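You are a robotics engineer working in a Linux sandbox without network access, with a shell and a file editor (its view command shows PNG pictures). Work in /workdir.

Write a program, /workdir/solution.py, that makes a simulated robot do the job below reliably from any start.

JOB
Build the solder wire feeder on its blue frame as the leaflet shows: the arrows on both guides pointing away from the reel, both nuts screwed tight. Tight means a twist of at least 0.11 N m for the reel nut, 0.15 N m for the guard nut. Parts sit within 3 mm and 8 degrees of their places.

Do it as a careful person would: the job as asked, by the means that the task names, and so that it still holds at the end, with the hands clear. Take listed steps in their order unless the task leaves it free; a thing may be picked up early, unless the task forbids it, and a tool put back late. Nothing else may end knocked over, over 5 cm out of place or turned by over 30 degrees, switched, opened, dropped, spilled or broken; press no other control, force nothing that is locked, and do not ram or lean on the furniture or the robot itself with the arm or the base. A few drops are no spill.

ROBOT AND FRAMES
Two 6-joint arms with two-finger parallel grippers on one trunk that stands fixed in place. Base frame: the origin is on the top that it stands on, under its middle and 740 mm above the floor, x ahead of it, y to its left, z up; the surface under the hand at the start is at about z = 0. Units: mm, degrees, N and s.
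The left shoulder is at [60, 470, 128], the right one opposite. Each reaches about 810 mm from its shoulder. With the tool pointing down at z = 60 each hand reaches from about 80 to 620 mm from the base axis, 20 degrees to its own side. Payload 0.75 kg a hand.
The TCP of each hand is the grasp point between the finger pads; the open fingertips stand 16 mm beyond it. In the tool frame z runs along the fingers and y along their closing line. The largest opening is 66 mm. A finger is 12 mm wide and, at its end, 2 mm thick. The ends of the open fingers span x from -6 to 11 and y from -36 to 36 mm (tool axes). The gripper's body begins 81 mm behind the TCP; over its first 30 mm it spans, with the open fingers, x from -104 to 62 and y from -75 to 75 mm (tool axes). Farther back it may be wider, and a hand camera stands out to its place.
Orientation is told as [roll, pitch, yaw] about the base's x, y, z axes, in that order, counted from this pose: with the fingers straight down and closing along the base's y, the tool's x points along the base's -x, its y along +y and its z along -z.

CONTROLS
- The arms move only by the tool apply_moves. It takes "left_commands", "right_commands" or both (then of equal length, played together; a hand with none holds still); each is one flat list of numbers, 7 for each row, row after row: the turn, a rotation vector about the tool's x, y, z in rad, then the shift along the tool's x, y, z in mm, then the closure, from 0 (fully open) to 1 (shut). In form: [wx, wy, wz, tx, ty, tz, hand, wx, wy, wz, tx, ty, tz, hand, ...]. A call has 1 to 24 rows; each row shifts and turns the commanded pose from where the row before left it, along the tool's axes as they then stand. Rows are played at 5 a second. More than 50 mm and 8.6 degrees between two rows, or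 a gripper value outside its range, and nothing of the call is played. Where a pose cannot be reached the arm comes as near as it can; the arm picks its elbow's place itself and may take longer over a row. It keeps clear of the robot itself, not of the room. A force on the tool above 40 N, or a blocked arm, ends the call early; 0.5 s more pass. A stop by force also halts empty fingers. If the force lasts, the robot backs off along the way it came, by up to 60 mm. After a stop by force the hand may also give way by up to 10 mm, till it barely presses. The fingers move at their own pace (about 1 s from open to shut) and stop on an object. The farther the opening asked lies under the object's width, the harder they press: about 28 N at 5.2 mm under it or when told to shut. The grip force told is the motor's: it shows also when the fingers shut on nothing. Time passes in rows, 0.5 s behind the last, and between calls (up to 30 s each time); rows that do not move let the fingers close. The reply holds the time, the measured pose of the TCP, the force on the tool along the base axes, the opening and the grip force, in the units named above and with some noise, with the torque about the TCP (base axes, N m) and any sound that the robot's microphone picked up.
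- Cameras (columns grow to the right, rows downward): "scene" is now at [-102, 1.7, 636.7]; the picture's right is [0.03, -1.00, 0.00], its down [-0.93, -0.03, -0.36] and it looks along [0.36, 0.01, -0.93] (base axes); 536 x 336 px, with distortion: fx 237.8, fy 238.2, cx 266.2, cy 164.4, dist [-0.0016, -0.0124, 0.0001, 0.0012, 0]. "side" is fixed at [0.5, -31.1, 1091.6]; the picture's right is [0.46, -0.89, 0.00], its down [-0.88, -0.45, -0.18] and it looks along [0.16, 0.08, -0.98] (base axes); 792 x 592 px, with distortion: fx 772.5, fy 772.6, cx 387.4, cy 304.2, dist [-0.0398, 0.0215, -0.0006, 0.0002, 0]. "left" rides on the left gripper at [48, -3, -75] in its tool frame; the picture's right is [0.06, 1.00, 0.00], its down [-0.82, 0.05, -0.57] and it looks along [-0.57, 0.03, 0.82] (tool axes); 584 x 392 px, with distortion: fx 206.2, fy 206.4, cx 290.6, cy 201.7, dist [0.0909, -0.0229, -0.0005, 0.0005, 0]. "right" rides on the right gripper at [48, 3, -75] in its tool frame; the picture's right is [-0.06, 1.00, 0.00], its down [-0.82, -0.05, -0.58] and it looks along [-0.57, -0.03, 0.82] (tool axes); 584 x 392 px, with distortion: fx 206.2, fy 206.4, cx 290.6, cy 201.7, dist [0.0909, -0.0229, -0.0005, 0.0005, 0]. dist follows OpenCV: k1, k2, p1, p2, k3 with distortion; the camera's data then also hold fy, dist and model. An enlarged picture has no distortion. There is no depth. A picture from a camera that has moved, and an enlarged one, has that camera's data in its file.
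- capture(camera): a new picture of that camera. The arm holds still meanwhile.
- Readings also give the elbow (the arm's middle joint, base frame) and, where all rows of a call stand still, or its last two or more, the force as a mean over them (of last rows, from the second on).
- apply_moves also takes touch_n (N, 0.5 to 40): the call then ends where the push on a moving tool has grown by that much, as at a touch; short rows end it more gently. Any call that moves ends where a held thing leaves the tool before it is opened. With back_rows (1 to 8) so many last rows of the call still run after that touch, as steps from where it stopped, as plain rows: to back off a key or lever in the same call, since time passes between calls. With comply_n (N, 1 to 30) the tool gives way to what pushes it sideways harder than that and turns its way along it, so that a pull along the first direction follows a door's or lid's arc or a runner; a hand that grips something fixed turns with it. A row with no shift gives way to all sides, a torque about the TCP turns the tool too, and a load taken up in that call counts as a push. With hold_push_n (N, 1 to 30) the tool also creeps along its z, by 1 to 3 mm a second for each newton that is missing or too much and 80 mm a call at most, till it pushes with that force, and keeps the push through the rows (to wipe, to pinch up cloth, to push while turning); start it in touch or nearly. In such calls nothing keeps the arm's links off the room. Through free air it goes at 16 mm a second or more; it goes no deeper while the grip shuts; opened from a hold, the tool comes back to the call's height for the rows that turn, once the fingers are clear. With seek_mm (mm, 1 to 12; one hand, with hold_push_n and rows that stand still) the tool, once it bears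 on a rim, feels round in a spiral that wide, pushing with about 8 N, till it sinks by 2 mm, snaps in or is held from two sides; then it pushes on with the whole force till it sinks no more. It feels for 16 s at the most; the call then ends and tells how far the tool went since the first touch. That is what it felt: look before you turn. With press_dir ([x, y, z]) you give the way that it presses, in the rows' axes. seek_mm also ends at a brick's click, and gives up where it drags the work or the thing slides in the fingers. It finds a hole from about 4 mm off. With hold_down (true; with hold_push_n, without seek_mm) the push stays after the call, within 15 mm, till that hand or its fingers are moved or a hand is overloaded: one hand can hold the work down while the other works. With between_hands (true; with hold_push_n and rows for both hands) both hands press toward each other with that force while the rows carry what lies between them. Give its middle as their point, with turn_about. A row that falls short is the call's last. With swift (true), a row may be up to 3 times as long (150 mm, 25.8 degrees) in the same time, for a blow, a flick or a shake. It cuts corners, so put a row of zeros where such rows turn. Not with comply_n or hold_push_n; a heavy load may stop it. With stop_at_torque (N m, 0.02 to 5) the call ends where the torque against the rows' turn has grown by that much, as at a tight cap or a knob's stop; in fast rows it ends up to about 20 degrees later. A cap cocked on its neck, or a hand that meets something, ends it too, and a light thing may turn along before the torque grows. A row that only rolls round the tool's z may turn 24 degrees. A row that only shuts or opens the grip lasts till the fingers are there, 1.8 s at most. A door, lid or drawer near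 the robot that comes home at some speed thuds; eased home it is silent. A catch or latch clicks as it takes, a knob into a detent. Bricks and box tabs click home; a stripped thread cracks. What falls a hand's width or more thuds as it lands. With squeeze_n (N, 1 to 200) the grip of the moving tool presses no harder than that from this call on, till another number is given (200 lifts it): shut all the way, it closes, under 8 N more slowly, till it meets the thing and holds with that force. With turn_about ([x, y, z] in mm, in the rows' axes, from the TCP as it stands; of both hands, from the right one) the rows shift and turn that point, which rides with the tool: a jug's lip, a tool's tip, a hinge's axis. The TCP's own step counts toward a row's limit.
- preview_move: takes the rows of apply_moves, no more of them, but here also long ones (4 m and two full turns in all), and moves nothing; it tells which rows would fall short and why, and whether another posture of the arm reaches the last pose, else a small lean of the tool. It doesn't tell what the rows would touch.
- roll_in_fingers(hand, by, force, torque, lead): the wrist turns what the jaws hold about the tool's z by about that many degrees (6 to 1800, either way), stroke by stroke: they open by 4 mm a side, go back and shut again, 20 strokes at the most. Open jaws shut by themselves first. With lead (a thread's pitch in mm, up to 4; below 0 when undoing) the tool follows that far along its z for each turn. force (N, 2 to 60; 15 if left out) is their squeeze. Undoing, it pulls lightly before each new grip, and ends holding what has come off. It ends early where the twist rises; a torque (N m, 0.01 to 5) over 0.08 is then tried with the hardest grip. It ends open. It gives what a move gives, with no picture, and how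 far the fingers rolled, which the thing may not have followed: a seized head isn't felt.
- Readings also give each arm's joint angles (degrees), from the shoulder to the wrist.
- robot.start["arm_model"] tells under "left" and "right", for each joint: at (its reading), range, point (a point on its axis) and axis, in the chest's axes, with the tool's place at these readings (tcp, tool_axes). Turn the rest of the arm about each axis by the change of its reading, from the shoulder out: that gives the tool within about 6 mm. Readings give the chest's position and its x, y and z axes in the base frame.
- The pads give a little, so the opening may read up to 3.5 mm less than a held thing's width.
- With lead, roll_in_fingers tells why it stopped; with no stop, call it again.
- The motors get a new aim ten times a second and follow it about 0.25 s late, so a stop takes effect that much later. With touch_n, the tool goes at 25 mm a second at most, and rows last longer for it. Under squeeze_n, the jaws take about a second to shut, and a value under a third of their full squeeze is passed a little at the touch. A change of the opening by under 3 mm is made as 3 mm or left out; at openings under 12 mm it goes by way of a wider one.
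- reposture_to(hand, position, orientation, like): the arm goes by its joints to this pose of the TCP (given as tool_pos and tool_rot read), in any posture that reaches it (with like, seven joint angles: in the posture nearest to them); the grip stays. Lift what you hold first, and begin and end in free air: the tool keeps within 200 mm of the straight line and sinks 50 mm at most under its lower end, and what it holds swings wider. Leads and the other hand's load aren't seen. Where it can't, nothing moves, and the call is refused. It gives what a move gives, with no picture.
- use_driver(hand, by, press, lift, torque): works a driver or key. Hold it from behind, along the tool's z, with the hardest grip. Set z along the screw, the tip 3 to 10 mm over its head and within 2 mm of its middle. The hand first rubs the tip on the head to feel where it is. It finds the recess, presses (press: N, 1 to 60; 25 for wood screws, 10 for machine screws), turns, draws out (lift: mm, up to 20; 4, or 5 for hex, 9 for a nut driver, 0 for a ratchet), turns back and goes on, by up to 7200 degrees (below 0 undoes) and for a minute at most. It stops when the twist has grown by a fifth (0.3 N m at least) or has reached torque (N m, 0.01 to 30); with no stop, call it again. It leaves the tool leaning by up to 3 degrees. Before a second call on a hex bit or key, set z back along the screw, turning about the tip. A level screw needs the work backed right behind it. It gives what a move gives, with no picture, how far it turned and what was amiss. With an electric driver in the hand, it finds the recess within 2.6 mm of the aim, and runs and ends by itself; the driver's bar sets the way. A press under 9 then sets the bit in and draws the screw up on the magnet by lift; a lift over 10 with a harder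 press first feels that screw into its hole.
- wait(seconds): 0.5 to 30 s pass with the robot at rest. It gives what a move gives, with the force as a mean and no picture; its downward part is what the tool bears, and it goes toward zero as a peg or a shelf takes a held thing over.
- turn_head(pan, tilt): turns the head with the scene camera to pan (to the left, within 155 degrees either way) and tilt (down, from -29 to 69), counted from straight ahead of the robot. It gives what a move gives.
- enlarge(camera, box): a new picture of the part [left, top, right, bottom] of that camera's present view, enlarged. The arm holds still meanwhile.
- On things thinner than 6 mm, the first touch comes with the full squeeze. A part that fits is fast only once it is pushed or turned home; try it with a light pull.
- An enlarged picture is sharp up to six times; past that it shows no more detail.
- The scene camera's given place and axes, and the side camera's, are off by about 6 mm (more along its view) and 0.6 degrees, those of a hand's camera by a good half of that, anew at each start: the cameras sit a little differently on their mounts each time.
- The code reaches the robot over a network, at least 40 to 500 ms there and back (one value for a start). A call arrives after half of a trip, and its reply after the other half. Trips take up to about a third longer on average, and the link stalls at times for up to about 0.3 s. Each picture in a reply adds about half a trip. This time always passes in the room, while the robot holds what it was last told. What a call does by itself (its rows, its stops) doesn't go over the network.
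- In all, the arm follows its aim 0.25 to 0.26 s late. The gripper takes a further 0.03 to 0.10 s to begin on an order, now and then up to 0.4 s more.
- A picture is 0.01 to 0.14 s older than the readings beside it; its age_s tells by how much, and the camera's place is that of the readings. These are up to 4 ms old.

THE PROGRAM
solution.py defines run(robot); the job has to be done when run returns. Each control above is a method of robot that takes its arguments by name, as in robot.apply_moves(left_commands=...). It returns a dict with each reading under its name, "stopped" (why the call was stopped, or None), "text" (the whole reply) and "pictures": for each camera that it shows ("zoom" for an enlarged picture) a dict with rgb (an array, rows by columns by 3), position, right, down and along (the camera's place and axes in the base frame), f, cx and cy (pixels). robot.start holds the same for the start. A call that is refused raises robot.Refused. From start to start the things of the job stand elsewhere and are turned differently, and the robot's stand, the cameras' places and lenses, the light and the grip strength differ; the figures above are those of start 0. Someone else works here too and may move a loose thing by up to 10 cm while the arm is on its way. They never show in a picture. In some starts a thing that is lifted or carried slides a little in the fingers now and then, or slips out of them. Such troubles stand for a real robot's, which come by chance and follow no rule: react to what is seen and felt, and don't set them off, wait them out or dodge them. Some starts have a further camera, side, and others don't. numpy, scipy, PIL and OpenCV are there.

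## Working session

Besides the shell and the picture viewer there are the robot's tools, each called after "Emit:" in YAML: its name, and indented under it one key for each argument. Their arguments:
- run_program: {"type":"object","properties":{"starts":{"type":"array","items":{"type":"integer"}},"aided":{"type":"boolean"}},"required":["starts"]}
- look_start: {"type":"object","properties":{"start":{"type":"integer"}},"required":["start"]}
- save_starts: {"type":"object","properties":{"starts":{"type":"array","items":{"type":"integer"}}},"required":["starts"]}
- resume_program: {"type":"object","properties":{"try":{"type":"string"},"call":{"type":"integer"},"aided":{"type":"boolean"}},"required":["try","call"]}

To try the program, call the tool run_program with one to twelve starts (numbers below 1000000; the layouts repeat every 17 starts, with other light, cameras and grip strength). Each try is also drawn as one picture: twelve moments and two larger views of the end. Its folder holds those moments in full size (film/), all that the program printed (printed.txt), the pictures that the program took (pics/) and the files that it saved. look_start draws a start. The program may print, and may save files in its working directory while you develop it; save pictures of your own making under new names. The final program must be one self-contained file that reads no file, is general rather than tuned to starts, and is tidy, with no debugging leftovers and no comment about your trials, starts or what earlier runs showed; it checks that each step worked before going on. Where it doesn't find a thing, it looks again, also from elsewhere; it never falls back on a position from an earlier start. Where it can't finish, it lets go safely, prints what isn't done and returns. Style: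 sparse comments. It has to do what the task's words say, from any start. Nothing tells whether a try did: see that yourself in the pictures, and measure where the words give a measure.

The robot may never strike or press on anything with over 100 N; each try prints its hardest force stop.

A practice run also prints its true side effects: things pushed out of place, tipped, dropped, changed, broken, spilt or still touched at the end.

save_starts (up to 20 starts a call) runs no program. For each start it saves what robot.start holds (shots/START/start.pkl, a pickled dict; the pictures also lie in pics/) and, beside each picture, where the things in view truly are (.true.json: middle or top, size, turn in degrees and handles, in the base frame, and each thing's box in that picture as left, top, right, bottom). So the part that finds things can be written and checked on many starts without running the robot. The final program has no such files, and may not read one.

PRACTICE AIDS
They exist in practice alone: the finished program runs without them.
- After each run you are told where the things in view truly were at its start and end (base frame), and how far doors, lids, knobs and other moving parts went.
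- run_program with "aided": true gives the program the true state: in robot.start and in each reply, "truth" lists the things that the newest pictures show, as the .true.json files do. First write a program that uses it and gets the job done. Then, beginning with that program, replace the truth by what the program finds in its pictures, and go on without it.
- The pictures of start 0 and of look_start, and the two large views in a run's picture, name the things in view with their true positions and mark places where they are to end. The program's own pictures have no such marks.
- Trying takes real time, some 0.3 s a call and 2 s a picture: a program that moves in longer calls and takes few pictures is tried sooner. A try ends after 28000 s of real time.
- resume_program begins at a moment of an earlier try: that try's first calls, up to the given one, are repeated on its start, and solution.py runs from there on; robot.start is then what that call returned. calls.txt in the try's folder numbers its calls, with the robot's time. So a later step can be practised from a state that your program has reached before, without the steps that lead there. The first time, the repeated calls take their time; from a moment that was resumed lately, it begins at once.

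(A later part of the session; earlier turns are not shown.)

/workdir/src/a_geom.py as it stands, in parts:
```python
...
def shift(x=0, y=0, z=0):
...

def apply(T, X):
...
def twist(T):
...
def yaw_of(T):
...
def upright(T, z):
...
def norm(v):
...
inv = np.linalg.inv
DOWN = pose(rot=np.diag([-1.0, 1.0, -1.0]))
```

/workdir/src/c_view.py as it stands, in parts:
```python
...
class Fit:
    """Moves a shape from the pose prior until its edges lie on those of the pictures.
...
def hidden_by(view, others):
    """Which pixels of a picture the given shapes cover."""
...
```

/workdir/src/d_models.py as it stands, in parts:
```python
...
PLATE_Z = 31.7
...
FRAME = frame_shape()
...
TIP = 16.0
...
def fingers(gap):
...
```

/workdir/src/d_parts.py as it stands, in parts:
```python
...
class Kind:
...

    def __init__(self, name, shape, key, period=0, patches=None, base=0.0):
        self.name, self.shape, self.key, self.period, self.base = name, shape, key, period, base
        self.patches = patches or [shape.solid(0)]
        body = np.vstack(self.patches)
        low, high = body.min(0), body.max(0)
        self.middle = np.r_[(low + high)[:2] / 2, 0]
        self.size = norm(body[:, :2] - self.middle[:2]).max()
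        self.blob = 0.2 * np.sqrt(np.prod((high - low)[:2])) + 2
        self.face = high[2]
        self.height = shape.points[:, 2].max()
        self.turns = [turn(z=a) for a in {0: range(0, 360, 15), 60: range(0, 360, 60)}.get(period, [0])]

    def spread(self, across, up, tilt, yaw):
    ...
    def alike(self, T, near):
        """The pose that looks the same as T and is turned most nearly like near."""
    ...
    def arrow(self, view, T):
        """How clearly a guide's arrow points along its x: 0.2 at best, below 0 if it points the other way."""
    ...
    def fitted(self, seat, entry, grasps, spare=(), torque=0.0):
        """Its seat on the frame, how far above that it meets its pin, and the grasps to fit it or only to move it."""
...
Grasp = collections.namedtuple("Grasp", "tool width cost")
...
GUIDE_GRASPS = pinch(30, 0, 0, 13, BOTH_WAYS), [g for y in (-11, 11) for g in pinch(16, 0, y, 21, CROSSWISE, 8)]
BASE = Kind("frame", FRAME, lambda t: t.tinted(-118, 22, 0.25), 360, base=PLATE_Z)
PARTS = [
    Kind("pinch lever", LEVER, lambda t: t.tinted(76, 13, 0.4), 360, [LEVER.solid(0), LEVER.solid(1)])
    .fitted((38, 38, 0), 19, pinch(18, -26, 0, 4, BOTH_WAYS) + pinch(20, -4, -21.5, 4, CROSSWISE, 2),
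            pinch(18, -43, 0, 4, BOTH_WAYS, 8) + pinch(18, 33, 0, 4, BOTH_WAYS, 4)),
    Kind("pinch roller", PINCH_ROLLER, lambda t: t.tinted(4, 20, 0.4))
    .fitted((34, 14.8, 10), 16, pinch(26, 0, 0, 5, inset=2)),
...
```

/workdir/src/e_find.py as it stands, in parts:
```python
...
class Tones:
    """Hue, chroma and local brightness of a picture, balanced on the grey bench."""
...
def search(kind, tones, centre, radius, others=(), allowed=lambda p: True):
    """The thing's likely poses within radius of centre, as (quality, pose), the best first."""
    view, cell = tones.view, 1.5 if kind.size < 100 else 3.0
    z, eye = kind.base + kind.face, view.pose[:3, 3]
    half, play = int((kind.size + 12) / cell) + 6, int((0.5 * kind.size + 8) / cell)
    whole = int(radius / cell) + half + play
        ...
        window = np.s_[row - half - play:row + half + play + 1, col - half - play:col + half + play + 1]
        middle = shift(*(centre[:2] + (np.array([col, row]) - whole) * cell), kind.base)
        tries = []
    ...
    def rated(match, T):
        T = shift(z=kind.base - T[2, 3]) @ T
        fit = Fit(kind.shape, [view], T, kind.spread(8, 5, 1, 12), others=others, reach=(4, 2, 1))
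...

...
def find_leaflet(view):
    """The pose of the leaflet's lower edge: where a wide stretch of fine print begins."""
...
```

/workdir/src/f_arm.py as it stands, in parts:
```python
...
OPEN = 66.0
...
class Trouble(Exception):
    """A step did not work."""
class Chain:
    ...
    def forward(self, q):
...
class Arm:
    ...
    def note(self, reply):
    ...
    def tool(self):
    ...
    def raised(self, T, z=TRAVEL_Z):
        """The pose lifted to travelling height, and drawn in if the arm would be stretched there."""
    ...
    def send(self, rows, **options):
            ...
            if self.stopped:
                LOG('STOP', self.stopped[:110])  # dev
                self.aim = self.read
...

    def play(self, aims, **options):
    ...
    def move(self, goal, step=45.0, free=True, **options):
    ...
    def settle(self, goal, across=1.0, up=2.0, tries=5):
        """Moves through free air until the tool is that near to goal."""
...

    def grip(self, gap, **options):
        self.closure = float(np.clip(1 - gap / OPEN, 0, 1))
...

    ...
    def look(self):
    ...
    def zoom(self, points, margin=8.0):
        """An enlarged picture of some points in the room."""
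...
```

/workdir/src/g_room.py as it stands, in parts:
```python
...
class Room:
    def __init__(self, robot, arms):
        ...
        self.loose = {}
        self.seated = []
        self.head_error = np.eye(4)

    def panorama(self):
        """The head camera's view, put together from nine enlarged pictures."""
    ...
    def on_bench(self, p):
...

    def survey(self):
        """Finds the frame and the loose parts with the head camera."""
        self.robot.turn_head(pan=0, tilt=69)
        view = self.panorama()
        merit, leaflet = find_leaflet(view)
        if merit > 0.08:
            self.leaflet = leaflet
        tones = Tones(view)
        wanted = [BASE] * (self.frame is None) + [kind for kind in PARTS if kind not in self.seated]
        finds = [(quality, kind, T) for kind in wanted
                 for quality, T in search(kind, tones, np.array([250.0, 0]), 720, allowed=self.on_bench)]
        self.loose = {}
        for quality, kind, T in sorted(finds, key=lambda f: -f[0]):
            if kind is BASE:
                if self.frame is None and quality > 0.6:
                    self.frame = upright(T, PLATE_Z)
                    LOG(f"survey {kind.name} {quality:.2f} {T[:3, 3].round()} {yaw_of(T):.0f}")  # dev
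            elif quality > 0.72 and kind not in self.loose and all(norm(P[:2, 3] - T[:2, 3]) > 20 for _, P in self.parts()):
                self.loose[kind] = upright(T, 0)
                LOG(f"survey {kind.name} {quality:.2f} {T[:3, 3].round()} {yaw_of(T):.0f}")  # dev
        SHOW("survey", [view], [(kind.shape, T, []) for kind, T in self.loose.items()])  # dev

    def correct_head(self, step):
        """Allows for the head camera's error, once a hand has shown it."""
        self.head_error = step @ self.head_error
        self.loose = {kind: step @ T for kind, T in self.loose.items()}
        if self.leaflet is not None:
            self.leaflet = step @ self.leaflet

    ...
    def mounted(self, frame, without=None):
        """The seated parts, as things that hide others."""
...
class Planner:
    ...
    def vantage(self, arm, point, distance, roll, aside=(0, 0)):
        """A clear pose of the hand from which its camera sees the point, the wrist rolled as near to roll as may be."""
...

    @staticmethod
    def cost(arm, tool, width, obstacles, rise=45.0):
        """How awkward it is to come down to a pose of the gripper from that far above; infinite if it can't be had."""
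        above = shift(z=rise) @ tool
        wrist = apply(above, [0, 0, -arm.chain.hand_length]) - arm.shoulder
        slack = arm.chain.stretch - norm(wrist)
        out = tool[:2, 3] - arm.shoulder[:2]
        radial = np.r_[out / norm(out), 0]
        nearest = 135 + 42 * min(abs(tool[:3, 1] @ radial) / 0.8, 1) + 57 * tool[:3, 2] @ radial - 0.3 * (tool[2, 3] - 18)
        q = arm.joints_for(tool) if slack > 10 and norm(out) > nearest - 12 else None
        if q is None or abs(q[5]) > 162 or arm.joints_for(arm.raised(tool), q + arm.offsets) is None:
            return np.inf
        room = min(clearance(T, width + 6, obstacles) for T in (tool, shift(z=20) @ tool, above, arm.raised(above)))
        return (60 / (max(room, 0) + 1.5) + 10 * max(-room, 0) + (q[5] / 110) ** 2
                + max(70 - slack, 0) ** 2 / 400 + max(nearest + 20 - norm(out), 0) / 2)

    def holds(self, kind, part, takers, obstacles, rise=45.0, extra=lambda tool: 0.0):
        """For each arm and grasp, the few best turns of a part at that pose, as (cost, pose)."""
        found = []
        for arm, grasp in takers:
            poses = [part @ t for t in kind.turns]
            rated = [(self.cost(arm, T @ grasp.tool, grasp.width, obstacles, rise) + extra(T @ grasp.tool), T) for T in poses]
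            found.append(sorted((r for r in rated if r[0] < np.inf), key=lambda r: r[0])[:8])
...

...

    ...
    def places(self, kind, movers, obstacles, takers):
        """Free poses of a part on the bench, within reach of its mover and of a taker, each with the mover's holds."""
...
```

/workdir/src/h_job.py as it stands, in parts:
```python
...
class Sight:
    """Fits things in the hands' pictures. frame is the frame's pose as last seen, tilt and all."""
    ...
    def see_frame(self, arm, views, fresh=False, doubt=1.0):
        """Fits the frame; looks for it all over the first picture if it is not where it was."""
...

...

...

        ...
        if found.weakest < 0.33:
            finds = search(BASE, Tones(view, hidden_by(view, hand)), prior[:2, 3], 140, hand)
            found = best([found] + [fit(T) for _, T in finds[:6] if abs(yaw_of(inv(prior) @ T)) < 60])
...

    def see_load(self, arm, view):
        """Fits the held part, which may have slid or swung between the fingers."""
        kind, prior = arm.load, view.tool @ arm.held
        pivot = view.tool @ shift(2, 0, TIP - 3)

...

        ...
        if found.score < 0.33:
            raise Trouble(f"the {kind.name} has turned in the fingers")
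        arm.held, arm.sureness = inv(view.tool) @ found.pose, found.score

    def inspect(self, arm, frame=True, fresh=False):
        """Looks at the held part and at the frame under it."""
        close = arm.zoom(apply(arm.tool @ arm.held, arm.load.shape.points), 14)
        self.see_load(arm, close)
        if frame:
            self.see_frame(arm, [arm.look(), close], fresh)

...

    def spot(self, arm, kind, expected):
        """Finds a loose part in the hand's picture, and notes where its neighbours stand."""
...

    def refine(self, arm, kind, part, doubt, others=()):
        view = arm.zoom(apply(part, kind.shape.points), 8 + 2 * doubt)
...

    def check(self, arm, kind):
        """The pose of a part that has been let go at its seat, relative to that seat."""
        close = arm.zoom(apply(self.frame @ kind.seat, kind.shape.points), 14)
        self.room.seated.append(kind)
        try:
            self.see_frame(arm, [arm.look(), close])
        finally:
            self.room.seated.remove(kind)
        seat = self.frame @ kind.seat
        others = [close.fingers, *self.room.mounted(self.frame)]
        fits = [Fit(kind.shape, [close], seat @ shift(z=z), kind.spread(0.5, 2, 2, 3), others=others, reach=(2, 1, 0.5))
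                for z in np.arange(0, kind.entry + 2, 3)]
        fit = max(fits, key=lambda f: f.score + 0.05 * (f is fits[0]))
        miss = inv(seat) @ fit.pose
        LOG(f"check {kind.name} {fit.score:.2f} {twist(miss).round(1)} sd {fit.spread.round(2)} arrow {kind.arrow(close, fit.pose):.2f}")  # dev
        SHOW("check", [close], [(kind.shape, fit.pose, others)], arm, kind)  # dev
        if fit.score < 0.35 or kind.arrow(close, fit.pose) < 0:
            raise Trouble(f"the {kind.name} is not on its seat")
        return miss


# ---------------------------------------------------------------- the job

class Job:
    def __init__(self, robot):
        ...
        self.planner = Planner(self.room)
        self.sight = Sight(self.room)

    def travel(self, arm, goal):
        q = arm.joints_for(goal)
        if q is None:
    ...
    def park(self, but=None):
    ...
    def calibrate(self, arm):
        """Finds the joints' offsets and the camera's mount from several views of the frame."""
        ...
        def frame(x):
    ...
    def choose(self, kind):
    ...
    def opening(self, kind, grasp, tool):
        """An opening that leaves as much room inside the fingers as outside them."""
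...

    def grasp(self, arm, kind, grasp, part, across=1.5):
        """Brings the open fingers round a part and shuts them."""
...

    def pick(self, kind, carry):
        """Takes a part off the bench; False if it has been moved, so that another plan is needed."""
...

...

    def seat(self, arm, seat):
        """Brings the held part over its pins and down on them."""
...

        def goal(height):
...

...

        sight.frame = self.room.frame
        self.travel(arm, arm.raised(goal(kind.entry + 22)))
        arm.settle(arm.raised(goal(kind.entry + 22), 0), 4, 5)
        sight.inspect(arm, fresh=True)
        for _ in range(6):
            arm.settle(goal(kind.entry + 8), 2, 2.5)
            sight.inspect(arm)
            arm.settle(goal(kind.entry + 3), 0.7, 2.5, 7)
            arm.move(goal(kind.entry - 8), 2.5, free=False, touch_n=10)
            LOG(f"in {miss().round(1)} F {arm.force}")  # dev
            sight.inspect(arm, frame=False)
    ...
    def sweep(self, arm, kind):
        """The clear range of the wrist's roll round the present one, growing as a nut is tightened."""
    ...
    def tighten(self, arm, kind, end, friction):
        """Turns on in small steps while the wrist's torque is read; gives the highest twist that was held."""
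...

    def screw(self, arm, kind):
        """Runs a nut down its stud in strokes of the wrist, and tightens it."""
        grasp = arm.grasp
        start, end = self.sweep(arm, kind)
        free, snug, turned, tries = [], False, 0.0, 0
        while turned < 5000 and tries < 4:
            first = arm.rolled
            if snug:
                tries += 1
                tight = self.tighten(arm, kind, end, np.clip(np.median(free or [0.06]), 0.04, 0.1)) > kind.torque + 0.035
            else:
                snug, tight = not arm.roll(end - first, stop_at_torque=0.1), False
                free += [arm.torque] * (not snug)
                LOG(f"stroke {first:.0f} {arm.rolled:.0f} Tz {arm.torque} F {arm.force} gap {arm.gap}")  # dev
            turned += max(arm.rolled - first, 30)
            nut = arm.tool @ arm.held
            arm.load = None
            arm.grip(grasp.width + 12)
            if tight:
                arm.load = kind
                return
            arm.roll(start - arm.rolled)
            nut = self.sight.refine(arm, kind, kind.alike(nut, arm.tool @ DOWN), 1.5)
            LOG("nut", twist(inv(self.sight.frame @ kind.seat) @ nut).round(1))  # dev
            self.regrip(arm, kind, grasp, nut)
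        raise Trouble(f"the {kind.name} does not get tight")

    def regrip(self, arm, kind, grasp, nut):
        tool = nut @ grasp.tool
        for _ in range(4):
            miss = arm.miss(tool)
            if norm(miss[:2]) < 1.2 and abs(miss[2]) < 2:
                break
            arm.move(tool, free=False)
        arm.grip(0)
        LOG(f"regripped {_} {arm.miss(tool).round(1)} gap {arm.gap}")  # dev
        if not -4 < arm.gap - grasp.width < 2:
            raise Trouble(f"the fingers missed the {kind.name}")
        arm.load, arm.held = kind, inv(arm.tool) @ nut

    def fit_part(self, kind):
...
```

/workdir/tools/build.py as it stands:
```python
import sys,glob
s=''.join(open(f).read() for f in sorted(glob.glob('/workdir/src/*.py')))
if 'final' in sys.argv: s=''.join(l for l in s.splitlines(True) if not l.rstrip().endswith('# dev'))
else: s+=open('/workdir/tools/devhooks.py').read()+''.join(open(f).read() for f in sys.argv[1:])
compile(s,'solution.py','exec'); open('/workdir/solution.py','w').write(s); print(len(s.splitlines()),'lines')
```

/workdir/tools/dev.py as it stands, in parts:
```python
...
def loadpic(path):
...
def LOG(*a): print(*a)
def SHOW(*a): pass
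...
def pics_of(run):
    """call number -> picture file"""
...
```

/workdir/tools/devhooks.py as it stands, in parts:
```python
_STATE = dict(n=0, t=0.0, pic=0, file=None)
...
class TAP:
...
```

```bash
cd /workdir && cp -r src src_bak1 && python3 - <<'E'
import re
def sub(path, old, new, count=1):
    s=open(path).read()
    assert s.count(old)>=1, (path, old[:60])
    open(path,'w').write(s.replace(old,new) if count==0 else s.replace(old,new,count))

# search takes the height from its centre
f='src/e_find.py'
sub(f,'''    """The thing's likely poses within radius of centre, as (quality, pose), the best first."""''','''    """The thing's likely poses within radius of centre and at its height, as (quality, pose), the best first."""''')
sub(f,'z, eye = kind.base + kind.face,','z, eye = centre[2] + kind.face,')
sub(f,'* cell), kind.base)','* cell), centre[2])')
sub(f,'shift(z=kind.base - T[2, 3])','shift(z=centre[2] - T[2, 3])')
f='src/d_parts.py'
sub(f,'patches=None, base=0.0):','patches=None):')
sub(f,'self.name, self.shape, self.key, self.period, self.base = name, shape, key, period, base','self.name, self.shape, self.key, self.period = name, shape, key, period')
sub(f,', 360, base=PLATE_Z)',', 360)')

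f='src/f_arm.py'
sub(f,"self.stopped[:110]","self.stopped[:330] if _STATE.setdefault('stop', _STATE['n']) == _STATE['n'] else self.stopped[:75]")
sub(f,'''    def grip(self, gap, **options):''','''    def relax(self):
        """Aims at where the arm is, so that it stays there when nothing holds it any more."""
        self.play([self.chain.forward(self.q + self.bias)])

    def grip(self, gap, **options):''')

f='src/g_room.py'
s=open(f).read()
a=s.index('    def survey(self):'); b=s.index('    def correct_head')
s=s[:a]+'''    def survey(self):
        """Finds the frame and the loose parts with the head camera."""
        self.robot.turn_head(pan=0, tilt=69)
        view = self.panorama()
        if self.leaflet is None:
            merit, leaflet = find_leaflet(view)
            self.leaflet = leaflet if merit > 0.08 else None
        if self.frame is None:
            finds = search(BASE, Tones(view), np.array([250, 0, PLATE_Z]), 720, allowed=self.on_bench)
            self.frame = upright(finds[0][1], PLATE_Z) if finds and finds[0][0] > 0.6 else None
        built = [] if self.frame is None else [(shape, T, 3) for shape, T, _ in [(FRAME, self.frame, 0), *self.mounted(self.frame)]]
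        tones = Tones(view, hidden_by(view, built) if built else None)
        finds = [(quality, kind, upright(T, 0)) for kind in PARTS if kind not in self.seated
                 for quality, T in search(kind, tones, np.array([250.0, 0, 0]), 720, built, self.on_bench)]
        found = {}
        for quality, kind, T in sorted(finds, key=lambda f: -f[0]):
            taken = [*found.values(), *(P for other, P in self.absent if other is kind)]
            if quality > 0.72 and kind not in found and all(norm(P[:2, 3] - T[:2, 3]) > 20 for P in taken):
                found[kind] = T
                change = twist(inv(self.loose[kind]) @ kind.alike(T, self.loose[kind])) if kind in self.loose else np.full(6, 99)
                if norm(change[:2]) > 12 or abs(change[5]) > 20:
                    self.loose[kind] = T
                    LOG(f"survey {kind.name} {quality:.2f} {T[:3, 3].round()} {yaw_of(T):.0f}")  # dev
        LOG("unseen", [k.name for k in PARTS if k not in found and k not in self.seated])  # dev
        SHOW("survey", [view], [(kind.shape, T, []) for kind, T in found.items()])  # dev

'''+s[b:]
s=s.replace("        self.seated = []\n","        self.seated = []\n        self.absent = []\n")
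open(f,'w').write(s)

f='src/h_job.py'
sub(f,'prior[:2, 3], 140, hand)','prior[:3, 3], 140, hand)')
s=open(f).read()
a=s.index('    def spot(self'); b=s.index('    def refine(self')
s=s[:a]+'''    def spot(self, arm, kind, expected, radius=130):
        """The pose of a thing in the hand's picture, near where it is expected; None if it is not there."""
        view = arm.look()
        covers = [view.fingers] + ([] if self.room.frame is None else self.room.mounted(self.room.frame))
        finds = search(kind, Tones(view, hidden_by(view, covers)), expected[:3, 3], radius, covers)
        LOG("spot", [(round(q, 2), (T[:3, 3] - expected[:3, 3]).round()) for q, T in finds[:1]])  # dev
        SHOW("spot", [view], [(kind.shape, T, covers) for _, T in finds[:1]], arm, kind)  # dev
        if finds and finds[0][0] > 0.75:
            return kind.alike(upright(finds[0][1], finds[0][1][2, 3]), expected)
        return None

'''+s[b:]
a=s.index('    def check(self'); b=s.index('# ---------------------------------------------------------------- the job')
s=s[:a]+'''    def check(self, arm, kind):
        """The pose of a part that has been let go on its pins, relative to its seat; None if it is not there."""
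        close = arm.zoom(apply(self.frame @ kind.seat, kind.shape.points), 14)
        self.room.seated.append(kind)
        try:
            self.see_frame(arm, [arm.look(), close])
        finally:
            self.room.seated.remove(kind)
        seat = self.frame @ kind.seat
        others = [close.fingers, *self.room.mounted(self.frame)]
        fits = [Fit(kind.shape, [close], seat @ shift(z=z), kind.spread(0.5, 2, 2, 3), others=others, reach=(2, 1, 0.5))
                for z in np.arange(0, kind.entry + 2, 3)]
        fit = max(fits, key=lambda f: f.score + 0.05 * (f is fits[0]))
        miss = inv(seat) @ fit.pose
        LOG(f"check {kind.name} {fit.score:.2f} {twist(miss).round(1)} sd {fit.spread.round(2)} arrow {kind.arrow(close, fit.pose):.2f}")  # dev
        SHOW("check", [close], [(kind.shape, fit.pose, others)], arm, kind)  # dev
        return miss if fit.score > 0.35 and kind.arrow(close, fit.pose) >= 0 else None


'''+s[b:]

a=s.index('    def pick(self'); b=s.index('    def seat(self')
s=s[:a]+'''    def take(self, kind, carry):
        """Finds a part from above, closes in on it and grips it."""
        arm, grasp = carry.arm, carry.grasp
        arm.closure = 0.0
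        self.travel(arm, arm.raised(carry.pick @ grasp.tool))
        level = carry.pick[2, 3]
        part = self.sight.spot(arm, kind, carry.pick) if level < 10 else carry.pick
        if part is None:
            self.room.absent.append((kind, self.room.loose.pop(kind)))
            raise Trouble(f"the {kind.name} is not where it was")
        self.room.loose[kind] = upright(part, level)
        obstacles = self.room.obstacles(kind)
        before, now = (self.planner.cost(arm, upright(T, level) @ grasp.tool, grasp.width, obstacles) for T in (carry.pick, part))
        if norm(part[:2, 3] - carry.pick[:2, 3]) > 35 or now > before + 6:
            raise Trouble(f"the {kind.name} lies otherwise than was thought")
        over = kind.height - grasp.tool[2, 3] + TIP
        arm.settle(arm.raised(shift(z=over + 35) @ part @ grasp.tool, 0), 4, 6)
        part = self.sight.refine(arm, kind, part, 4)
        arm.closure = 1 - self.opening(kind, grasp, part @ grasp.tool) / OPEN
        arm.settle(shift(z=over + 7) @ part @ grasp.tool, 1.5, 3)
        closer = self.sight.refine(arm, kind, part, 1.5)
        if norm(closer[:2, 3] - part[:2, 3]) > 3:
            raise Trouble(f"the {kind.name} is being moved")
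        self.grasp(arm, kind, grasp, closer, 1.0 if kind.torque else 1.5)

    def release(self, arm):
        kind, grasp, arm.load = arm.load, arm.grasp, None
        arm.relax()
        arm.grip(self.opening(kind, grasp, arm.tool))
        LOG(f"released z {arm.tool[2, 3]:.1f} F {arm.force}")  # dev
        arm.move(arm.raised(shift(z=kind.height - grasp.tool[2, 3] + TIP + 14) @ arm.tool, 0), 15, free=False)

    def put_down(self, arm, place):
        kind = arm.load
        self.travel(arm, arm.raised(place @ inv(arm.held)))
        arm.settle(shift(z=40) @ place @ inv(arm.held), 5, 6)
        if self.sight.see_load(arm):
            arm.settle(shift(z=8) @ place @ inv(arm.held), 3, 3)
        arm.move(shift(z=-9) @ place @ inv(arm.held), 3, free=False, touch_n=8)
        LOG("put down", twist(inv(place) @ arm.tool @ arm.held).round(1), arm.force)  # dev
        self.room.loose[kind] = upright(arm.tool @ arm.held, 0)
        self.release(arm)

    def let_go(self):
        """Frees the hands: a part stays on its pins if it is on them, and else goes back on the bench."""
        for arm in self.arms:
            kind = arm.load
            if kind is None:
                continue
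            if self.on_pins(kind, inv(self.room.frame @ kind.seat) @ arm.tool @ arm.held):
                self.release(arm)
                continue
            mover = (arm, Grasp(inv(arm.held), arm.grasp.width, 0.0))
            holds = [hold for _, (holds,) in self.planner.places(kind, [mover], self.room.obstacles(kind), [arm]) for hold in holds]
            self.put_down(arm, min(holds, key=lambda hold: hold[0])[1] if holds else upright(self.room.loose[kind], 0))

    @staticmethod
    def on_pins(kind, miss):
        return norm(miss[:2, 3]) < 4 and miss[2, 3] < kind.entry - 2.5

'''+s[b:]

s=s.replace('''    def see_load(self, arm, view):
        """Fits the held part, which may have slid or swung between the fingers."""
        kind, prior''','''    def see_load(self, arm):
        """Fits the held part, which may have slid or swung between the fingers; gives the picture if it is found."""
        view = arm.zoom(apply(arm.tool @ arm.held, arm.load.shape.points), 14)
        kind, prior''')
s=s.replace('''            raise Trouble(f"the {kind.name} has turned in the fingers")
        arm.held, arm.sureness = inv(view.tool) @ found.pose, found.score
''','''            return None
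        arm.held, arm.sureness = inv(view.tool) @ found.pose, found.score
        return view
''')
s=s.replace('''        close = arm.zoom(apply(arm.tool @ arm.held, arm.load.shape.points), 14)
        self.see_load(arm, close)
        if frame:''','''        close = self.see_load(arm)
        if close is None:
            raise Trouble(f"the {arm.load.name} has turned in the fingers")
        if frame:''')
s=s.replace('''        sight.frame = self.room.frame
        self.travel(arm, arm.raised(goal(kind.entry + 22)))
        arm.settle(arm.raised(goal(kind.entry + 22), 0), 4, 5)
        sight.inspect(arm, fresh=True)
''','''        sight.frame = self.room.frame
        self.travel(arm, arm.raised(goal(kind.entry + 22)))
        planned = self.planner.cost(arm, goal(0), arm.grasp.width, self.room.obstacles(kind), kind.entry + 12)
        sight.inspect(arm, fresh=True)
        if self.planner.cost(arm, goal(0), arm.grasp.width, self.room.obstacles(kind), kind.entry + 12) > max(planned, 25) + 25:
            raise Trouble(f"the {kind.name} needs another grip")
        if arm.miss(goal(kind.entry + 22))[2] < -10:
            arm.settle(arm.raised(goal(kind.entry + 22), 0), 4, 5)
            sight.inspect(arm, fresh=True)
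''')

a=s.index('    def screw(self')
s=s[:a]+'''    def screw(self, arm, kind):
        """Runs a nut down its stud in strokes of the wrist, and tightens it."""
        grasp = arm.grasp
        arm.relax()
        start, end = self.sweep(arm, kind)
        free, snug, turned, tries = [], False, 0.0, 0
        while turned < 5000 and tries < 4:
            first, peak = arm.rolled, 0.0
            if snug:
                peak = self.tighten(arm, kind, end, np.clip(np.median(free or [0.07]), 0.04, 0.2))
                snug = peak > 0.08
                tries += snug
            else:
                snug = not arm.roll(end - first, stop_at_torque=0.1)
                free += [arm.torque] * (not snug)
                LOG(f"stroke {first:.0f} {arm.rolled:.0f} Tz {arm.torque} F {arm.force} gap {arm.gap}")  # dev
            if peak > kind.torque + 0.035:
                return
            turned += max(arm.rolled - first, 30)
            nut, arm.load = arm.tool @ arm.held, None
            arm.relax()
            arm.grip(grasp.width + 12)
            self.centre(arm, nut @ inv(arm.held), 2.5, 3)
            arm.roll(start - arm.rolled)
            nut = self.sight.refine(arm, kind, kind.alike(nut, arm.tool @ DOWN), 1.5)
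            LOG("nut", twist(inv(self.sight.frame @ kind.seat) @ nut).round(1))  # dev
            self.centre(arm, nut @ grasp.tool, 1.2, 2)
            self.shut(arm, kind, grasp, nut)
        raise Trouble(f"the {kind.name} does not get tight")

    def hunt(self, kind, level=0.0):
        """Looks for a thing with the hands' cameras, all over the bench."""
        last = next((T[:2, 3] for other, T in self.room.absent[::-1] if other is kind), np.array([250.0, 0]))
        spots = np.array([last, *itertools.product((110, 330), (-330, -110, 110, 330))], float)
        for spot in spots[np.argsort(norm(spots - last))]:
            arm = min(self.arms, key=lambda arm: abs(norm(arm.shoulder[:2] - spot) - 330))
            arm.closure = 0.0
            self.park(but=arm)
            self.travel(arm, self.planner.vantage(arm, [*spot, 0], 210, 0))
            T = self.sight.spot(arm, kind, shift(*spot, level), 190)
            if T is not None and self.room.on_bench(T[:2, 3]):
                return upright(T, level)
        raise Trouble(f"the {kind.name} is nowhere in sight")

    def examine(self, arm, kind):
        """Looks at a part's seat, also from elsewhere if need be; gives its pose relative to the seat, or None."""
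        found = None
        for roll in (None, 60, -60):
            if roll is not None:
                arm.closure = 0.0
                self.travel(arm, self.planner.vantage(arm, (self.room.frame @ kind.seat)[:3, 3], 110, roll))
            miss = self.sight.check(arm, kind)
            if miss is not None and miss[2, 3] < 3:
                return miss
            found = found if miss is None else miss
        return found

    def advance(self, kind):
        """Does the next thing that a part needs; True once it is seen to be fitted."""
        miss = self.examine(self.fitter, kind) if self.fitter else None
        if miss is None:
            self.fitter = None
            self.park()
            self.room.survey()
            if kind not in self.room.loose:
                self.room.loose[kind] = self.hunt(kind)
        elif miss[2, 3] < 3 and (self.tight or not kind.torque):
            return True
        else:
            self.room.loose[kind] = self.room.frame @ kind.seat @ miss
        carry = self.choose(kind)
        arm = carry.arm
        self.take(kind, carry)
        if not (kind.torque and miss is not None and self.on_pins(kind, miss)):
            arm.settle(shift(z=20) @ arm.tool, 5, 5)
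            self.sight.inspect(arm, frame=False)
            if not carry.final:
                self.put_down(arm, carry.put)
                return False
            self.fitter = arm
            self.seat(arm, inv(self.room.frame) @ carry.put)
        self.fitter, self.tight = arm, False
        if kind.torque:
            self.screw(arm, kind)
            self.tight = True
        self.release(arm)
        return False

    def fit_part(self, kind):
        self.fitter, self.tight = None, False
        for _ in range(12):
            try:
                self.let_go()
                if self.advance(kind):
                    self.room.loose.pop(kind, None)
                    self.room.seated.append(kind)
                    return
            except (Trouble, self.robot.Refused) as trouble:
                print(f"Trying again: {trouble}")
                LOG("TROUBLE", trouble)  # dev
        raise Trouble(f"the {kind.name} could not be fitted")

    def build(self):
        for arm in self.arms:
            position = [float(x) for x in arm.read[:3, 3] + [-20, 30 * arm.side, 25]]
            arm.note(self.robot.reposture_to(hand=arm.hand, position=position, orientation=[0, 0, 0]))
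            arm.aim = shift(*position) @ DOWN
        self.park()
        self.room.survey()
        if self.room.frame is None:
            self.room.frame = self.hunt(BASE, PLATE_Z)
        for arm in sorted(self.arms, key=lambda arm: norm(arm.shoulder - self.room.frame[:3, 3])):
            self.calibrate(arm)
        for kind in PARTS:
            LOG("=====", kind.name)  # dev
            self.fit_part(kind)

    def finish(self):
        self.let_go()
        self.park()


def run(robot):
    robot = TAP(robot)  # dev
    job = Job(robot)
    for step in (job.build, job.finish):
        try:
            step()
        except (Trouble, robot.Refused) as trouble:
            print(f"Stopped: {trouble}")
    left = [kind.name for kind in PARTS if kind not in job.room.seated]
    print("Not done: " + ", ".join(left) if left else "The feeder is built.")
'''

a=s.index('    def grasp(self, arm'); b=s.index('    def take(self')
s=s[:a]+'''    @staticmethod
    def centre(arm, tool, across, up):
        """Corrects the pose of the open fingers round a part."""
        for _ in range(4):
            miss = arm.miss(tool)
            LOG(f"  centre {_} {miss.round(1)} F {arm.force} z {arm.tool[2, 3]:.1f}")  # dev
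            if norm(miss[:2]) < across and abs(miss[2]) < up:
                break
            arm.move(tool, free=False)

    @staticmethod
    def shut(arm, kind, grasp, part):
        held = inv(arm.tool) @ part
        arm.grip(0)
        LOG(f"gripped gap {arm.gap} of {grasp.width}, {arm.force}")  # dev
        if not -4 < arm.gap - grasp.width < 2:
            arm.grip(grasp.width + 12)
            raise Trouble(f"the fingers missed the {kind.name}")
        arm.load, arm.grasp, arm.sureness = kind, grasp, 0.0
        arm.held = shift(y=-apply(held, grasp.tool[:3, 3])[1]) @ held

'''+s[b:]
s=s.replace('''        self.grasp(arm, kind, grasp, closer, 1.0 if kind.torque else 1.5)
''','''        arm.settle(shift(z=4) @ closer @ grasp.tool, 2, 2.5)
        self.centre(arm, closer @ grasp.tool, 1.0 if kind.torque else 1.5, 1.5)
        if arm.force[2] > 12:
            arm.move(shift(z=1.5) @ arm.tool, free=False)
        self.shut(arm, kind, grasp, closer)
''')
s=s.replace('''        self.sight = Sight(self.room)

''','''        self.sight = Sight(self.room)
        self.fitter, self.tight = None, False

''',1)
open(f,'w').write(s)
E
python3 tools/build.py && cat > /tmp/t20.py <<'E'
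exec(open('/workdir/tools/dev.py').read())
import types
run='015_start5'
P=pics_of(run); ns=sorted(P)[:10]
class R:
    k=0
    def turn_head(s,**k): s.k=0
    def capture(s,camera): s.k+=1; return dict(pictures=dict(scene=loadpic(P[ns[0]])))
    def enlarge(s,camera,box): s.k+=1; return dict(pictures=dict(zoom=loadpic(P[ns[s.k-1]])))
arms=[types.SimpleNamespace(shoulder=np.array([60,y,128.])) for y in (470,-470)]
room=Room(R(),arms)
t=time.time(); room.survey(); print(time.time()-t); t=time.time(); room.survey(); print(time.time()-t, room.frame[:3,3])
E
python3 /tmp/t20.py
```

```text
1608 lines
survey outlet guide 1.29 [ 408. -235.    0.] 12
survey inlet guide 1.28 [315. 170.   0.] -64
survey reel nut 1.19 [299. 420.   0.] -0
survey cork brake disc 1.13 [354.  59.   0.] -0
survey pinch roller 1.06 [304. -70.   0.] 0
survey guard nut 1.05 [389. -97.   0.] 0
survey roller guard 1.05 [ 201. -173.    0.] 118
survey wire reel 1.05 [316. 270.   0.] -0
survey pinch lever 1.02 [117. 336.   0.] 172
survey drive roller 0.97 [ 276. -221.    0.] 20
unseen []
13.4311842918396
unseen []
12.388558864593506 [174.38  94.7   31.7 ]
```

```bash
cd /workdir && python3 - <<'E'
f='src/h_job.py'
s=open(f).read()
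a=s.index('    def examine(self'); b=s.index('    def build(self')
s=s[:a]+'''    def examine(self, kind):
        """Looks at a part's seat, also from elsewhere if need be; gives its pose relative to the seat, or None."""
        seat = (self.room.frame @ kind.seat)[:3, 3]
        arm = min(self.arms, key=lambda arm: norm(arm.tool[:3, 3] - seat))
        found = None
        for roll in (None, 60, -60):
            if roll is not None or norm(arm.tool[:3, 3] - seat) > 140:
                arm.closure = 0.0
                self.park(but=arm)
                self.travel(arm, self.planner.vantage(arm, seat, 110, roll or 0))
            miss = self.sight.check(arm, kind)
            if miss is not None and miss[2, 3] < 3:
                return miss
            found = found if miss is None else miss
        return found

    def locate(self, kind):
        """Notes where a part is; gives its pose relative to its seat if it is on the frame."""
        miss = self.examine(kind) if self.pinned else None
        if miss is None:
            self.pinned = False
            self.park()
            self.room.survey()
            miss = None if kind in self.room.loose else self.examine(kind)
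        if miss is not None:
            self.room.loose[kind] = self.room.frame @ kind.seat @ miss
        elif kind not in self.room.loose:
            self.room.loose[kind] = self.hunt(kind)
        return miss

    def advance(self, kind):
        """Does the next thing that a part needs; True once it is seen to be fitted."""
        miss = self.locate(kind)
        if miss is not None and miss[2, 3] < 3 and (self.tight or not kind.torque):
            return True
        carry = self.choose(kind)
        arm = carry.arm
        self.take(kind, carry)
        if not (kind.torque and miss is not None and self.on_pins(kind, miss)):
            self.pinned = False
            arm.settle(shift(z=20) @ arm.tool, 5, 5)
            self.sight.inspect(arm, frame=False)
            if not carry.final:
                self.put_down(arm, carry.put)
                return False
            self.seat(arm, inv(self.room.frame) @ carry.put)
        self.pinned, self.tight = True, False
        if kind.torque:
            self.screw(arm, kind)
            self.tight = True
        self.release(arm)
        return False

    def fit_part(self, kind):
        self.pinned = self.tight = False
        for _ in range(12):
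            try:
                self.let_go()
                if self.advance(kind):
                    del self.room.loose[kind]
                    self.room.seated.append(kind)
                    return
            except (Trouble, self.robot.Refused) as trouble:
                print(f"Trying again: {trouble}")
                LOG("TROUBLE", trouble)  # dev
        raise Trouble(f"the {kind.name} could not be fitted")

'''+s[b:]
s=s.replace("        self.fitter, self.tight = None, False\n","        self.pinned = self.tight = False\n")
s=s.replace('''                self.release(arm)
                continue
            mover''','''                self.pinned = True
                self.release(arm)
                continue
            mover''')
open(f,'w').write(s)
E
python3 tools/build.py
```

```text
1618 lines
```

Emit:
run_program:
  starts: [2,5,14,0,1,3]

```text
start 2: the program ran to its end; ended at 1804 s after 1952 calls; force stops 1, the hardest at 43 N; side effects: none; picture: runs/017_start2/film.png
truly, at the start (base frame, mm): feeder frame middle [246.0, 39.0, 46.0], turned 3.0 degrees; cork brake disc middle [211.0, 292.0, 6.0], turned -97.0 degrees; wire reel middle [162.0, 162.0, 18.0], turned -127.0 degrees; pinch lever middle [202.0, 444.0, 13.0], turned 118.0 degrees; drive roller middle [219.0, -186.0, 8.0], turned -143.0 degrees; pinch roller middle [125.0, -58.0, 8.0], turned 104.0 degrees; inlet guide middle [69.0, -257.0, 14.0], turned -42.0 degrees; outlet guide middle [296.0, 276.0, 14.0], turned -27.0 degrees; roller guard middle [325.0, -99.0, 7.0], turned -66.0 degrees; reel nut middle [358.0, 252.0, 10.0], turned 75.0 degrees; guard nut middle [40.0, -196.0, 10.0], turned 24.0 degrees; corner bracket middle [518.0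, 504.0, 22.0], turned -92.0 degrees; corner bracket middle [517.0, 558.0, 22.0], turned -89.0 degrees; spare bracket bin middle [540.0, 560.0, 35.0], turned -88.0 degrees; corner bracket middle [563.0, 510.0, 22.0], turned -85.0 degrees; terminal block middle [569.0, -298.0, 13.0], turned -95.0 degrees
truly, at the end (base frame, mm): feeder frame middle [255.0, 21.0, 46.0], turned -17.0 degrees; cork brake disc middle [198.0, 61.0, 38.0], turned 126.0 degrees; wire reel middle [198.0, 61.0, 61.0], turned 140.0 degrees; pinch lever middle [300.0, 39.0, 45.0], turned -17.0 degrees; drive roller middle [284.0, 0.0, 50.0], turned -137.0 degrees; pinch roller middle [291.0, 26.0, 50.0], turned 178.0 degrees; inlet guide middle [251.0, 25.0, 46.0], turned -17.0 degrees; outlet guide middle [331.0, 0.0, 46.0], turned -17.0 degrees; roller guard middle [288.0, -1.0, 69.0], turned -17.0 degrees; reel nut middle [267.0, 148.0, 10.0], turned 135.0 degrees; guard nut middle [274.0, -32.0, 85.0], turned -87.0 degrees; corner bracket middle [532.0, 506.0, 22.0], turned -90.0 degrees; corner bracket middle [530.0, 560.0, 22.0], turned -87.0 degrees; terminal block middle [567.0, -439.0, 13.0], turned -91.0 degrees
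Trying again: the left arm was stopped: stopped in row 1 (left hand): the force on the tool passed its limit at 43 N (the readings are from after the stop); the commanded pose is now the measured one
Trying again: the pinch roller is not where it was
Trying again: the reel nut does not go on
Trying again: the reel nut does not go on
Trying again: the reel nut does not go on
Trying again: the reel nut does not go on
Trying again: the reel nut does not go on
Trying again: the reel nut does not go on
Trying again: the reel nut does not go on
Trying again: the reel nut does not go on
Trying again: the reel nut does not go on
Trying again: the reel nut does not go on
Trying again: the reel nut does not go on
Trying again: the reel nut does not go on
Stopped: the reel nut could not be fitted
Not done: reel nut

start 5: the program ran to its end; ended at 1185 s after 1116 calls; force stops 0; side effects: none; picture: runs/017_start5/film.png
truly, at the start (base frame, mm): feeder frame middle [181.0, 89.0, 46.0], turned 57.0 degrees; cork brake disc middle [365.0, 52.0, 6.0], turned -67.0 degrees; wire reel middle [326.0, 262.0, 18.0], turned 31.0 degrees; pinch lever middle [128.0, 334.0, 13.0], turned 172.0 degrees; drive roller middle [285.0, -227.0, 8.0], turned 145.0 degrees; pinch roller middle [313.0, -76.0, 8.0], turned -6.0 degrees; inlet guide middle [325.0, 160.0, 14.0], turned -65.0 degrees; outlet guide middle [422.0, -241.0, 14.0], turned 12.0 degrees; roller guard middle [181.0, -194.0, 7.0], turned 118.0 degrees; reel nut middle [307.0, 409.0, 10.0], turned 88.0 degrees; guard nut middle [397.0, -103.0, 10.0], turned 36.0 degrees; leaflet middle [563.0, 29.0, 133.0], turned -93.0 degrees; terminal block middle [619.0, -298.0, 13.0], turned -95.0 degrees
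truly, at the end (base frame, mm): feeder frame middle [181.0, 123.0, 46.0], turned 58.0 degrees; cork brake disc middle [127.0, 79.0, 38.0], turned -160.0 degrees; wire reel middle [127.0, 79.0, 61.0], turned 2.0 degrees; pinch lever middle [175.0, 171.0, 45.0], turned 57.0 degrees; drive roller middle [209.0, 145.0, 50.0], turned 178.0 degrees; pinch roller middle [186.0, 160.0, 50.0], turned -8.0 degrees; inlet guide middle [176.0, 120.0, 46.0], turned 58.0 degrees; outlet guide middle [222.0, 191.0, 46.0], turned 58.0 degrees; roller guard middle [211.0, 149.0, 69.0], turned 57.0 degrees; reel nut middle [127.0, 79.0, 89.0], turned -18.0 degrees; guard nut middle [237.0, 127.0, 85.0], turned -119.0 degrees
Trying again: the outlet guide is not where it was
Trying again: the frame is not in sight
Trying again: the frame is not in sight
Trying again: the frame is not in sight
Trying again: the frame is not in sight
Trying again: the frame is not in sight
Trying again: the frame is not in sight
Trying again: the frame is not in sight
Trying again: the frame is not in sight
Trying again: the frame is not in sight
Trying again: the frame is not in sight
Trying again: the frame is not in sight
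Trying again: the frame is not in sight
Trying again: the frame is not in sight
Trying again: the frame is not in sight
Trying again: the frame is not in sight
Trying again: the frame is not in sight
Trying again: the frame is not in sight
Stopped: the reel nut could not be fitted
Not done: reel nut

start 14: the program ran to its end; ended at 818 s after 805 calls; force stops 0; side effects: none; picture: runs/017_start14/film.png
truly, at the start (base frame, mm): feeder frame middle [181.0, -33.0, 46.0], turned -171.0 degrees; cork brake disc middle [312.0, 277.0, 6.0], turned 151.0 degrees; wire reel middle [376.0, 65.0, 18.0], turned 56.0 degrees; pinch lever middle [59.0, 274.0, 13.0], turned -82.0 degrees; drive roller middle [246.0, -166.0, 8.0], turned -87.0 degrees; pinch roller middle [266.0, -282.0, 8.0], turned -89.0 degrees; inlet guide middle [296.0, 171.0, 14.0], turned -145.0 degrees; outlet guide middle [216.0, -242.0, 14.0], turned 113.0 degrees; roller guard middle [79.0, -310.0, 7.0], turned -137.0 degrees; reel nut middle [378.0, 200.0, 10.0], turned 169.0 degrees; guard nut middle [278.0, -382.0, 10.0], turned 109.0 degrees; corner bracket middle [567.0, 458.0, 22.0], turned -89.0 degrees; corner bracket middle [567.0, 510.0, 22.0], turned -93.0 degrees; corner bracket middle [568.0, 404.0, 22.0], turned -92.0 degrees; spare bracket bin middle [590.0, 460.0, 35.0], turned -88.0 degrees; corner bracket middle [610.0, 462.0, 22.0], turned -85.0 degrees
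truly, at the end (base frame, mm): feeder frame middle [179.0, -35.0, 46.0], turned -170.0 degrees; cork brake disc middle [248.0, -46.0, 38.0], turned 161.0 degrees; wire reel middle [248.0, -46.0, 61.0], turned 111.0 degrees; pinch lever middle [147.0, -72.0, 45.0], turned -170.0 degrees; drive roller middle [144.0, -30.0, 50.0], turned -109.0 degrees; pinch roller middle [148.0, -56.0, 50.0], turned -5.0 degrees; inlet guide middle [184.0, -36.0, 46.0], turned -171.0 degrees; outlet guide middle [102.0, -50.0, 46.0], turned -171.0 degrees; roller guard middle [140.0, -30.0, 69.0], turned -171.0 degrees; reel nut middle [248.0, -46.0, 89.0], turned -152.0 degrees; guard nut middle [138.0, 3.0, 85.0], turned 164.0 degrees
Trying again: the pinch roller is not where it was
Trying again: the guard nut is not where it was
The feeder is built.

start 0: the program ran to its end; ended at 524 s after 330 calls; force stops 0; side effects: none; picture: runs/017_start0/film.png
truly, at the start (base frame, mm): feeder frame middle [161.0, 27.0, 46.0], turned -93.0 degrees; cork brake disc middle [319.0, 338.0, 6.0], turned 90.0 degrees; wire reel middle [107.0, 189.0, 18.0], turned 138.0 degrees; pinch lever middle [212.0, 419.0, 13.0], turned 114.0 degrees; drive roller middle [306.0, 23.0, 8.0], turned -45.0 degrees; pinch roller middle [98.0, -141.0, 8.0], turned 74.0 degrees; inlet guide middle [8.0, 132.0, 14.0], turned 153.0 degrees; outlet guide middle [219.0, -160.0, 14.0], turned -83.0 degrees; roller guard middle [307.0, -246.0, 7.0], turned -171.0 degrees; reel nut middle [187.0, 242.0, 10.0], turned 171.0 degrees; guard nut middle [42.0, -161.0, 10.0], turned -105.0 degrees; leaflet middle [473.0, 64.0, 133.0], turned -89.0 degrees; terminal block middle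 [519.0, -298.0, 13.0], turned -95.0 degrees; terminal block middle [522.0, -371.0, 13.0], turned -85.0 degrees; terminal block middle [517.0, -439.0, 13.0], turned -91.0 degrees
truly, at the end (base frame, mm): feeder frame middle [161.0, 27.0, 46.0], turned -93.0 degrees; cork brake disc middle [319.0, 338.0, 6.0], turned 90.0 degrees; wire reel middle [107.0, 189.0, 18.0], turned 138.0 degrees; pinch lever middle [321.0, 110.0, 6.0], turned 59.0 degrees; drive roller middle [306.0, 23.0, 8.0], turned -45.0 degrees; pinch roller middle [98.0, -141.0, 8.0], turned 74.0 degrees; inlet guide middle [8.0, 132.0, 14.0], turned 153.0 degrees; outlet guide middle [219.0, -160.0, 14.0], turned -83.0 degrees; roller guard middle [307.0, -246.0, 7.0], turned -171.0 degrees; reel nut middle [187.0, 242.0, 10.0], turned 171.0 degrees; guard nut middle [42.0, -161.0, 10.0], turned -105.0 degrees; corner bracket middle [468.0, 504.0, 22.0], turned -92.0 degrees; corner bracket middle [467.0, 558.0, 22.0], turned -89.0 degrees; spare bracket bin middle [490.0, 560.0, 35.0], turned -88.0 degrees; corner bracket middle [467.0, 610.0, 22.0], turned -93.0 degrees; corner bracket middle [513.0, 510.0, 22.0], turned -85.0 degrees
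Trying again: the pinch lever slipped out of the fingers
Trying again: the pinch lever is not where it was
Trying again: the pinch lever is not where it was
Trying again: the pinch lever is not where it was
Trying again: the pinch lever is not where it was
Trying again: the pinch lever is not where it was
Trying again: the pinch lever is not where it was
Trying again: the pinch lever is not where it was
Trying again: the pinch lever is not where it was
Trying again: the pinch lever is not where it was
Trying again: the pinch lever is not where it was
Trying again: the pinch lever is not where it was
Stopped: the pinch lever could not be fitted
Not done: pinch lever, pinch roller, drive roller, inlet guide, outlet guide, roller guard, guard nut, cork brake disc, wire reel, reel nut

start 1: the program ran to its end; ended at 1807 s after 1536 calls; force stops 0; side effects: none; picture: runs/017_start1/film.png
truly, at the start (base frame, mm): feeder frame middle [251.0, 66.0, 46.0], turned -7.0 degrees; cork brake disc middle [178.0, 256.0, 6.0], turned 2.0 degrees; wire reel middle [95.0, 289.0, 18.0], turned -152.0 degrees; pinch lever middle [304.0, 341.0, 13.0], turned -168.0 degrees; drive roller middle [292.0, 209.0, 8.0], turned -40.0 degrees; pinch roller middle [303.0, -337.0, 8.0], turned 40.0 degrees; inlet guide middle [206.0, -168.0, 14.0], turned -127.0 degrees; outlet guide middle [88.0, -63.0, 14.0], turned 166.0 degrees; roller guard middle [385.0, -95.0, 7.0], turned -33.0 degrees; reel nut middle [208.0, 429.0, 10.0], turned -85.0 degrees; guard nut middle [319.0, -256.0, 10.0], turned 140.0 degrees; leaflet middle [562.0, 85.0, 133.0], turned -88.0 degrees; terminal block middle [619.0, -298.0, 13.0], turned -95.0 degrees; terminal block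 middle [622.0, -371.0, 13.0], turned -85.0 degrees
truly, at the end (base frame, mm): feeder frame middle [244.0, 47.0, 46.0], turned -17.0 degrees; cork brake disc middle [187.0, 86.0, 38.0], turned 165.0 degrees; wire reel middle [112.0, 285.0, 18.0], turned -150.0 degrees; pinch lever middle [289.0, 66.0, 45.0], turned -16.0 degrees; drive roller middle [273.0, 26.0, 50.0], turned 163.0 degrees; pinch roller middle [281.0, 52.0, 50.0], turned 61.0 degrees; inlet guide middle [240.0, 50.0, 46.0], turned -17.0 degrees; outlet guide middle [321.0, 26.0, 46.0], turned -16.0 degrees; roller guard middle [277.0, 24.0, 69.0], turned -17.0 degrees; reel nut middle [208.0, 429.0, 10.0], turned -85.0 degrees; guard nut middle [264.0, -6.0, 85.0], turned -24.0 degrees; corner bracket middle [568.0, 504.0, 22.0], turned -92.0 degrees
Trying again: the drive roller does not go on
Trying again: the drive roller does not go on
Trying again: the drive roller does not go on
Trying again: the drive roller does not go on
Trying again: the drive roller does not go on
Trying again: the drive roller does not go on
Trying again: the frame is not in sight
Trying again: the fingers missed the wire reel
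Trying again: the fingers missed the wire reel
Trying again: the fingers missed the wire reel
Trying again: the fingers missed the wire reel
Trying again: the fingers missed the wire reel
Trying again: the fingers missed the wire reel
Trying again: the fingers missed the wire reel
Trying again: the fingers missed the wire reel
Trying again: the fingers missed the wire reel
Trying again: the fingers missed the wire reel
Trying again: the fingers missed the wire reel
Trying again: the fingers missed the wire reel
Stopped: the wire reel could not be fitted
Not done: wire reel, reel nut

start 3: the program ran to its end; ended at 734 s after 828 calls; force stops 0; side effects: none; picture: runs/017_start3/film.png
truly, at the start (base frame, mm): feeder frame middle [310.0, -77.0, 46.0], turned -149.0 degrees; cork brake disc middle [201.0, 192.0, 6.0], turned 56.0 degrees; wire reel middle [290.0, 222.0, 18.0], turned 39.0 degrees; pinch lever middle [397.0, 289.0, 13.0], turned -126.0 degrees; drive roller middle [133.0, -342.0, 8.0], turned -80.0 degrees; pinch roller middle [381.0, -221.0, 8.0], turned 172.0 degrees; inlet guide middle [302.0, -343.0, 14.0], turned -89.0 degrees; outlet guide middle [114.0, -239.0, 14.0], turned 56.0 degrees; roller guard middle [422.0, -360.0, 7.0], turned 173.0 degrees; reel nut middle [88.0, 335.0, 10.0], turned 153.0 degrees; guard nut middle [246.0, -226.0, 10.0], turned -122.0 degrees; corner bracket middle [567.0, 458.0, 22.0], turned -89.0 degrees; corner bracket middle [567.0, 510.0, 22.0], turned -93.0 degrees; corner bracket middle [568.0, 405.0, 22.0], turned -92.0 degrees; spare bracket bin middle [590.0, 460.0, 35.0], turned -88.0 degrees; corner bracket middle [610.0, 462.0, 22.0], turned -85.0 degrees
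truly, at the end (base frame, mm): feeder frame middle [310.0, -77.0, 46.0], turned -150.0 degrees; cork brake disc middle [378.0, -63.0, 38.0], turned -47.0 degrees; wire reel middle [378.0, -63.0, 61.0], turned -51.0 degrees; pinch lever middle [293.0, -123.0, 45.0], turned -150.0 degrees; drive roller middle [275.0, -85.0, 50.0], turned -30.0 degrees; pinch roller middle [288.0, -107.0, 50.0], turned -141.0 degrees; inlet guide middle [315.0, -76.0, 46.0], turned -149.0 degrees; outlet guide middle [242.0, -119.0, 46.0], turned -150.0 degrees; roller guard middle [271.0, -86.0, 69.0], turned -150.0 degrees; reel nut middle [88.0, 335.0, 10.0], turned 153.0 degrees; guard nut middle [258.0, -56.0, 85.0], turned -110.0 degrees
Trying again: the guard nut is not where it was
Trying again: no hand gets at the reel nut
Trying again: no hand gets at the reel nut
Trying again: no hand gets at the reel nut
Trying again: no hand gets at the reel nut
Trying again: no hand gets at the reel nut
Trying again: no hand gets at the reel nut
Trying again: no hand gets at the reel nut
Trying again: no hand gets at the reel nut
Trying again: no hand gets at the reel nut
Trying again: no hand gets at the reel nut
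Trying again: no hand gets at the reel nut
Trying again: no hand gets at the reel nut
Stopped: the reel nut could not be fitted
Not done: reel nut
```

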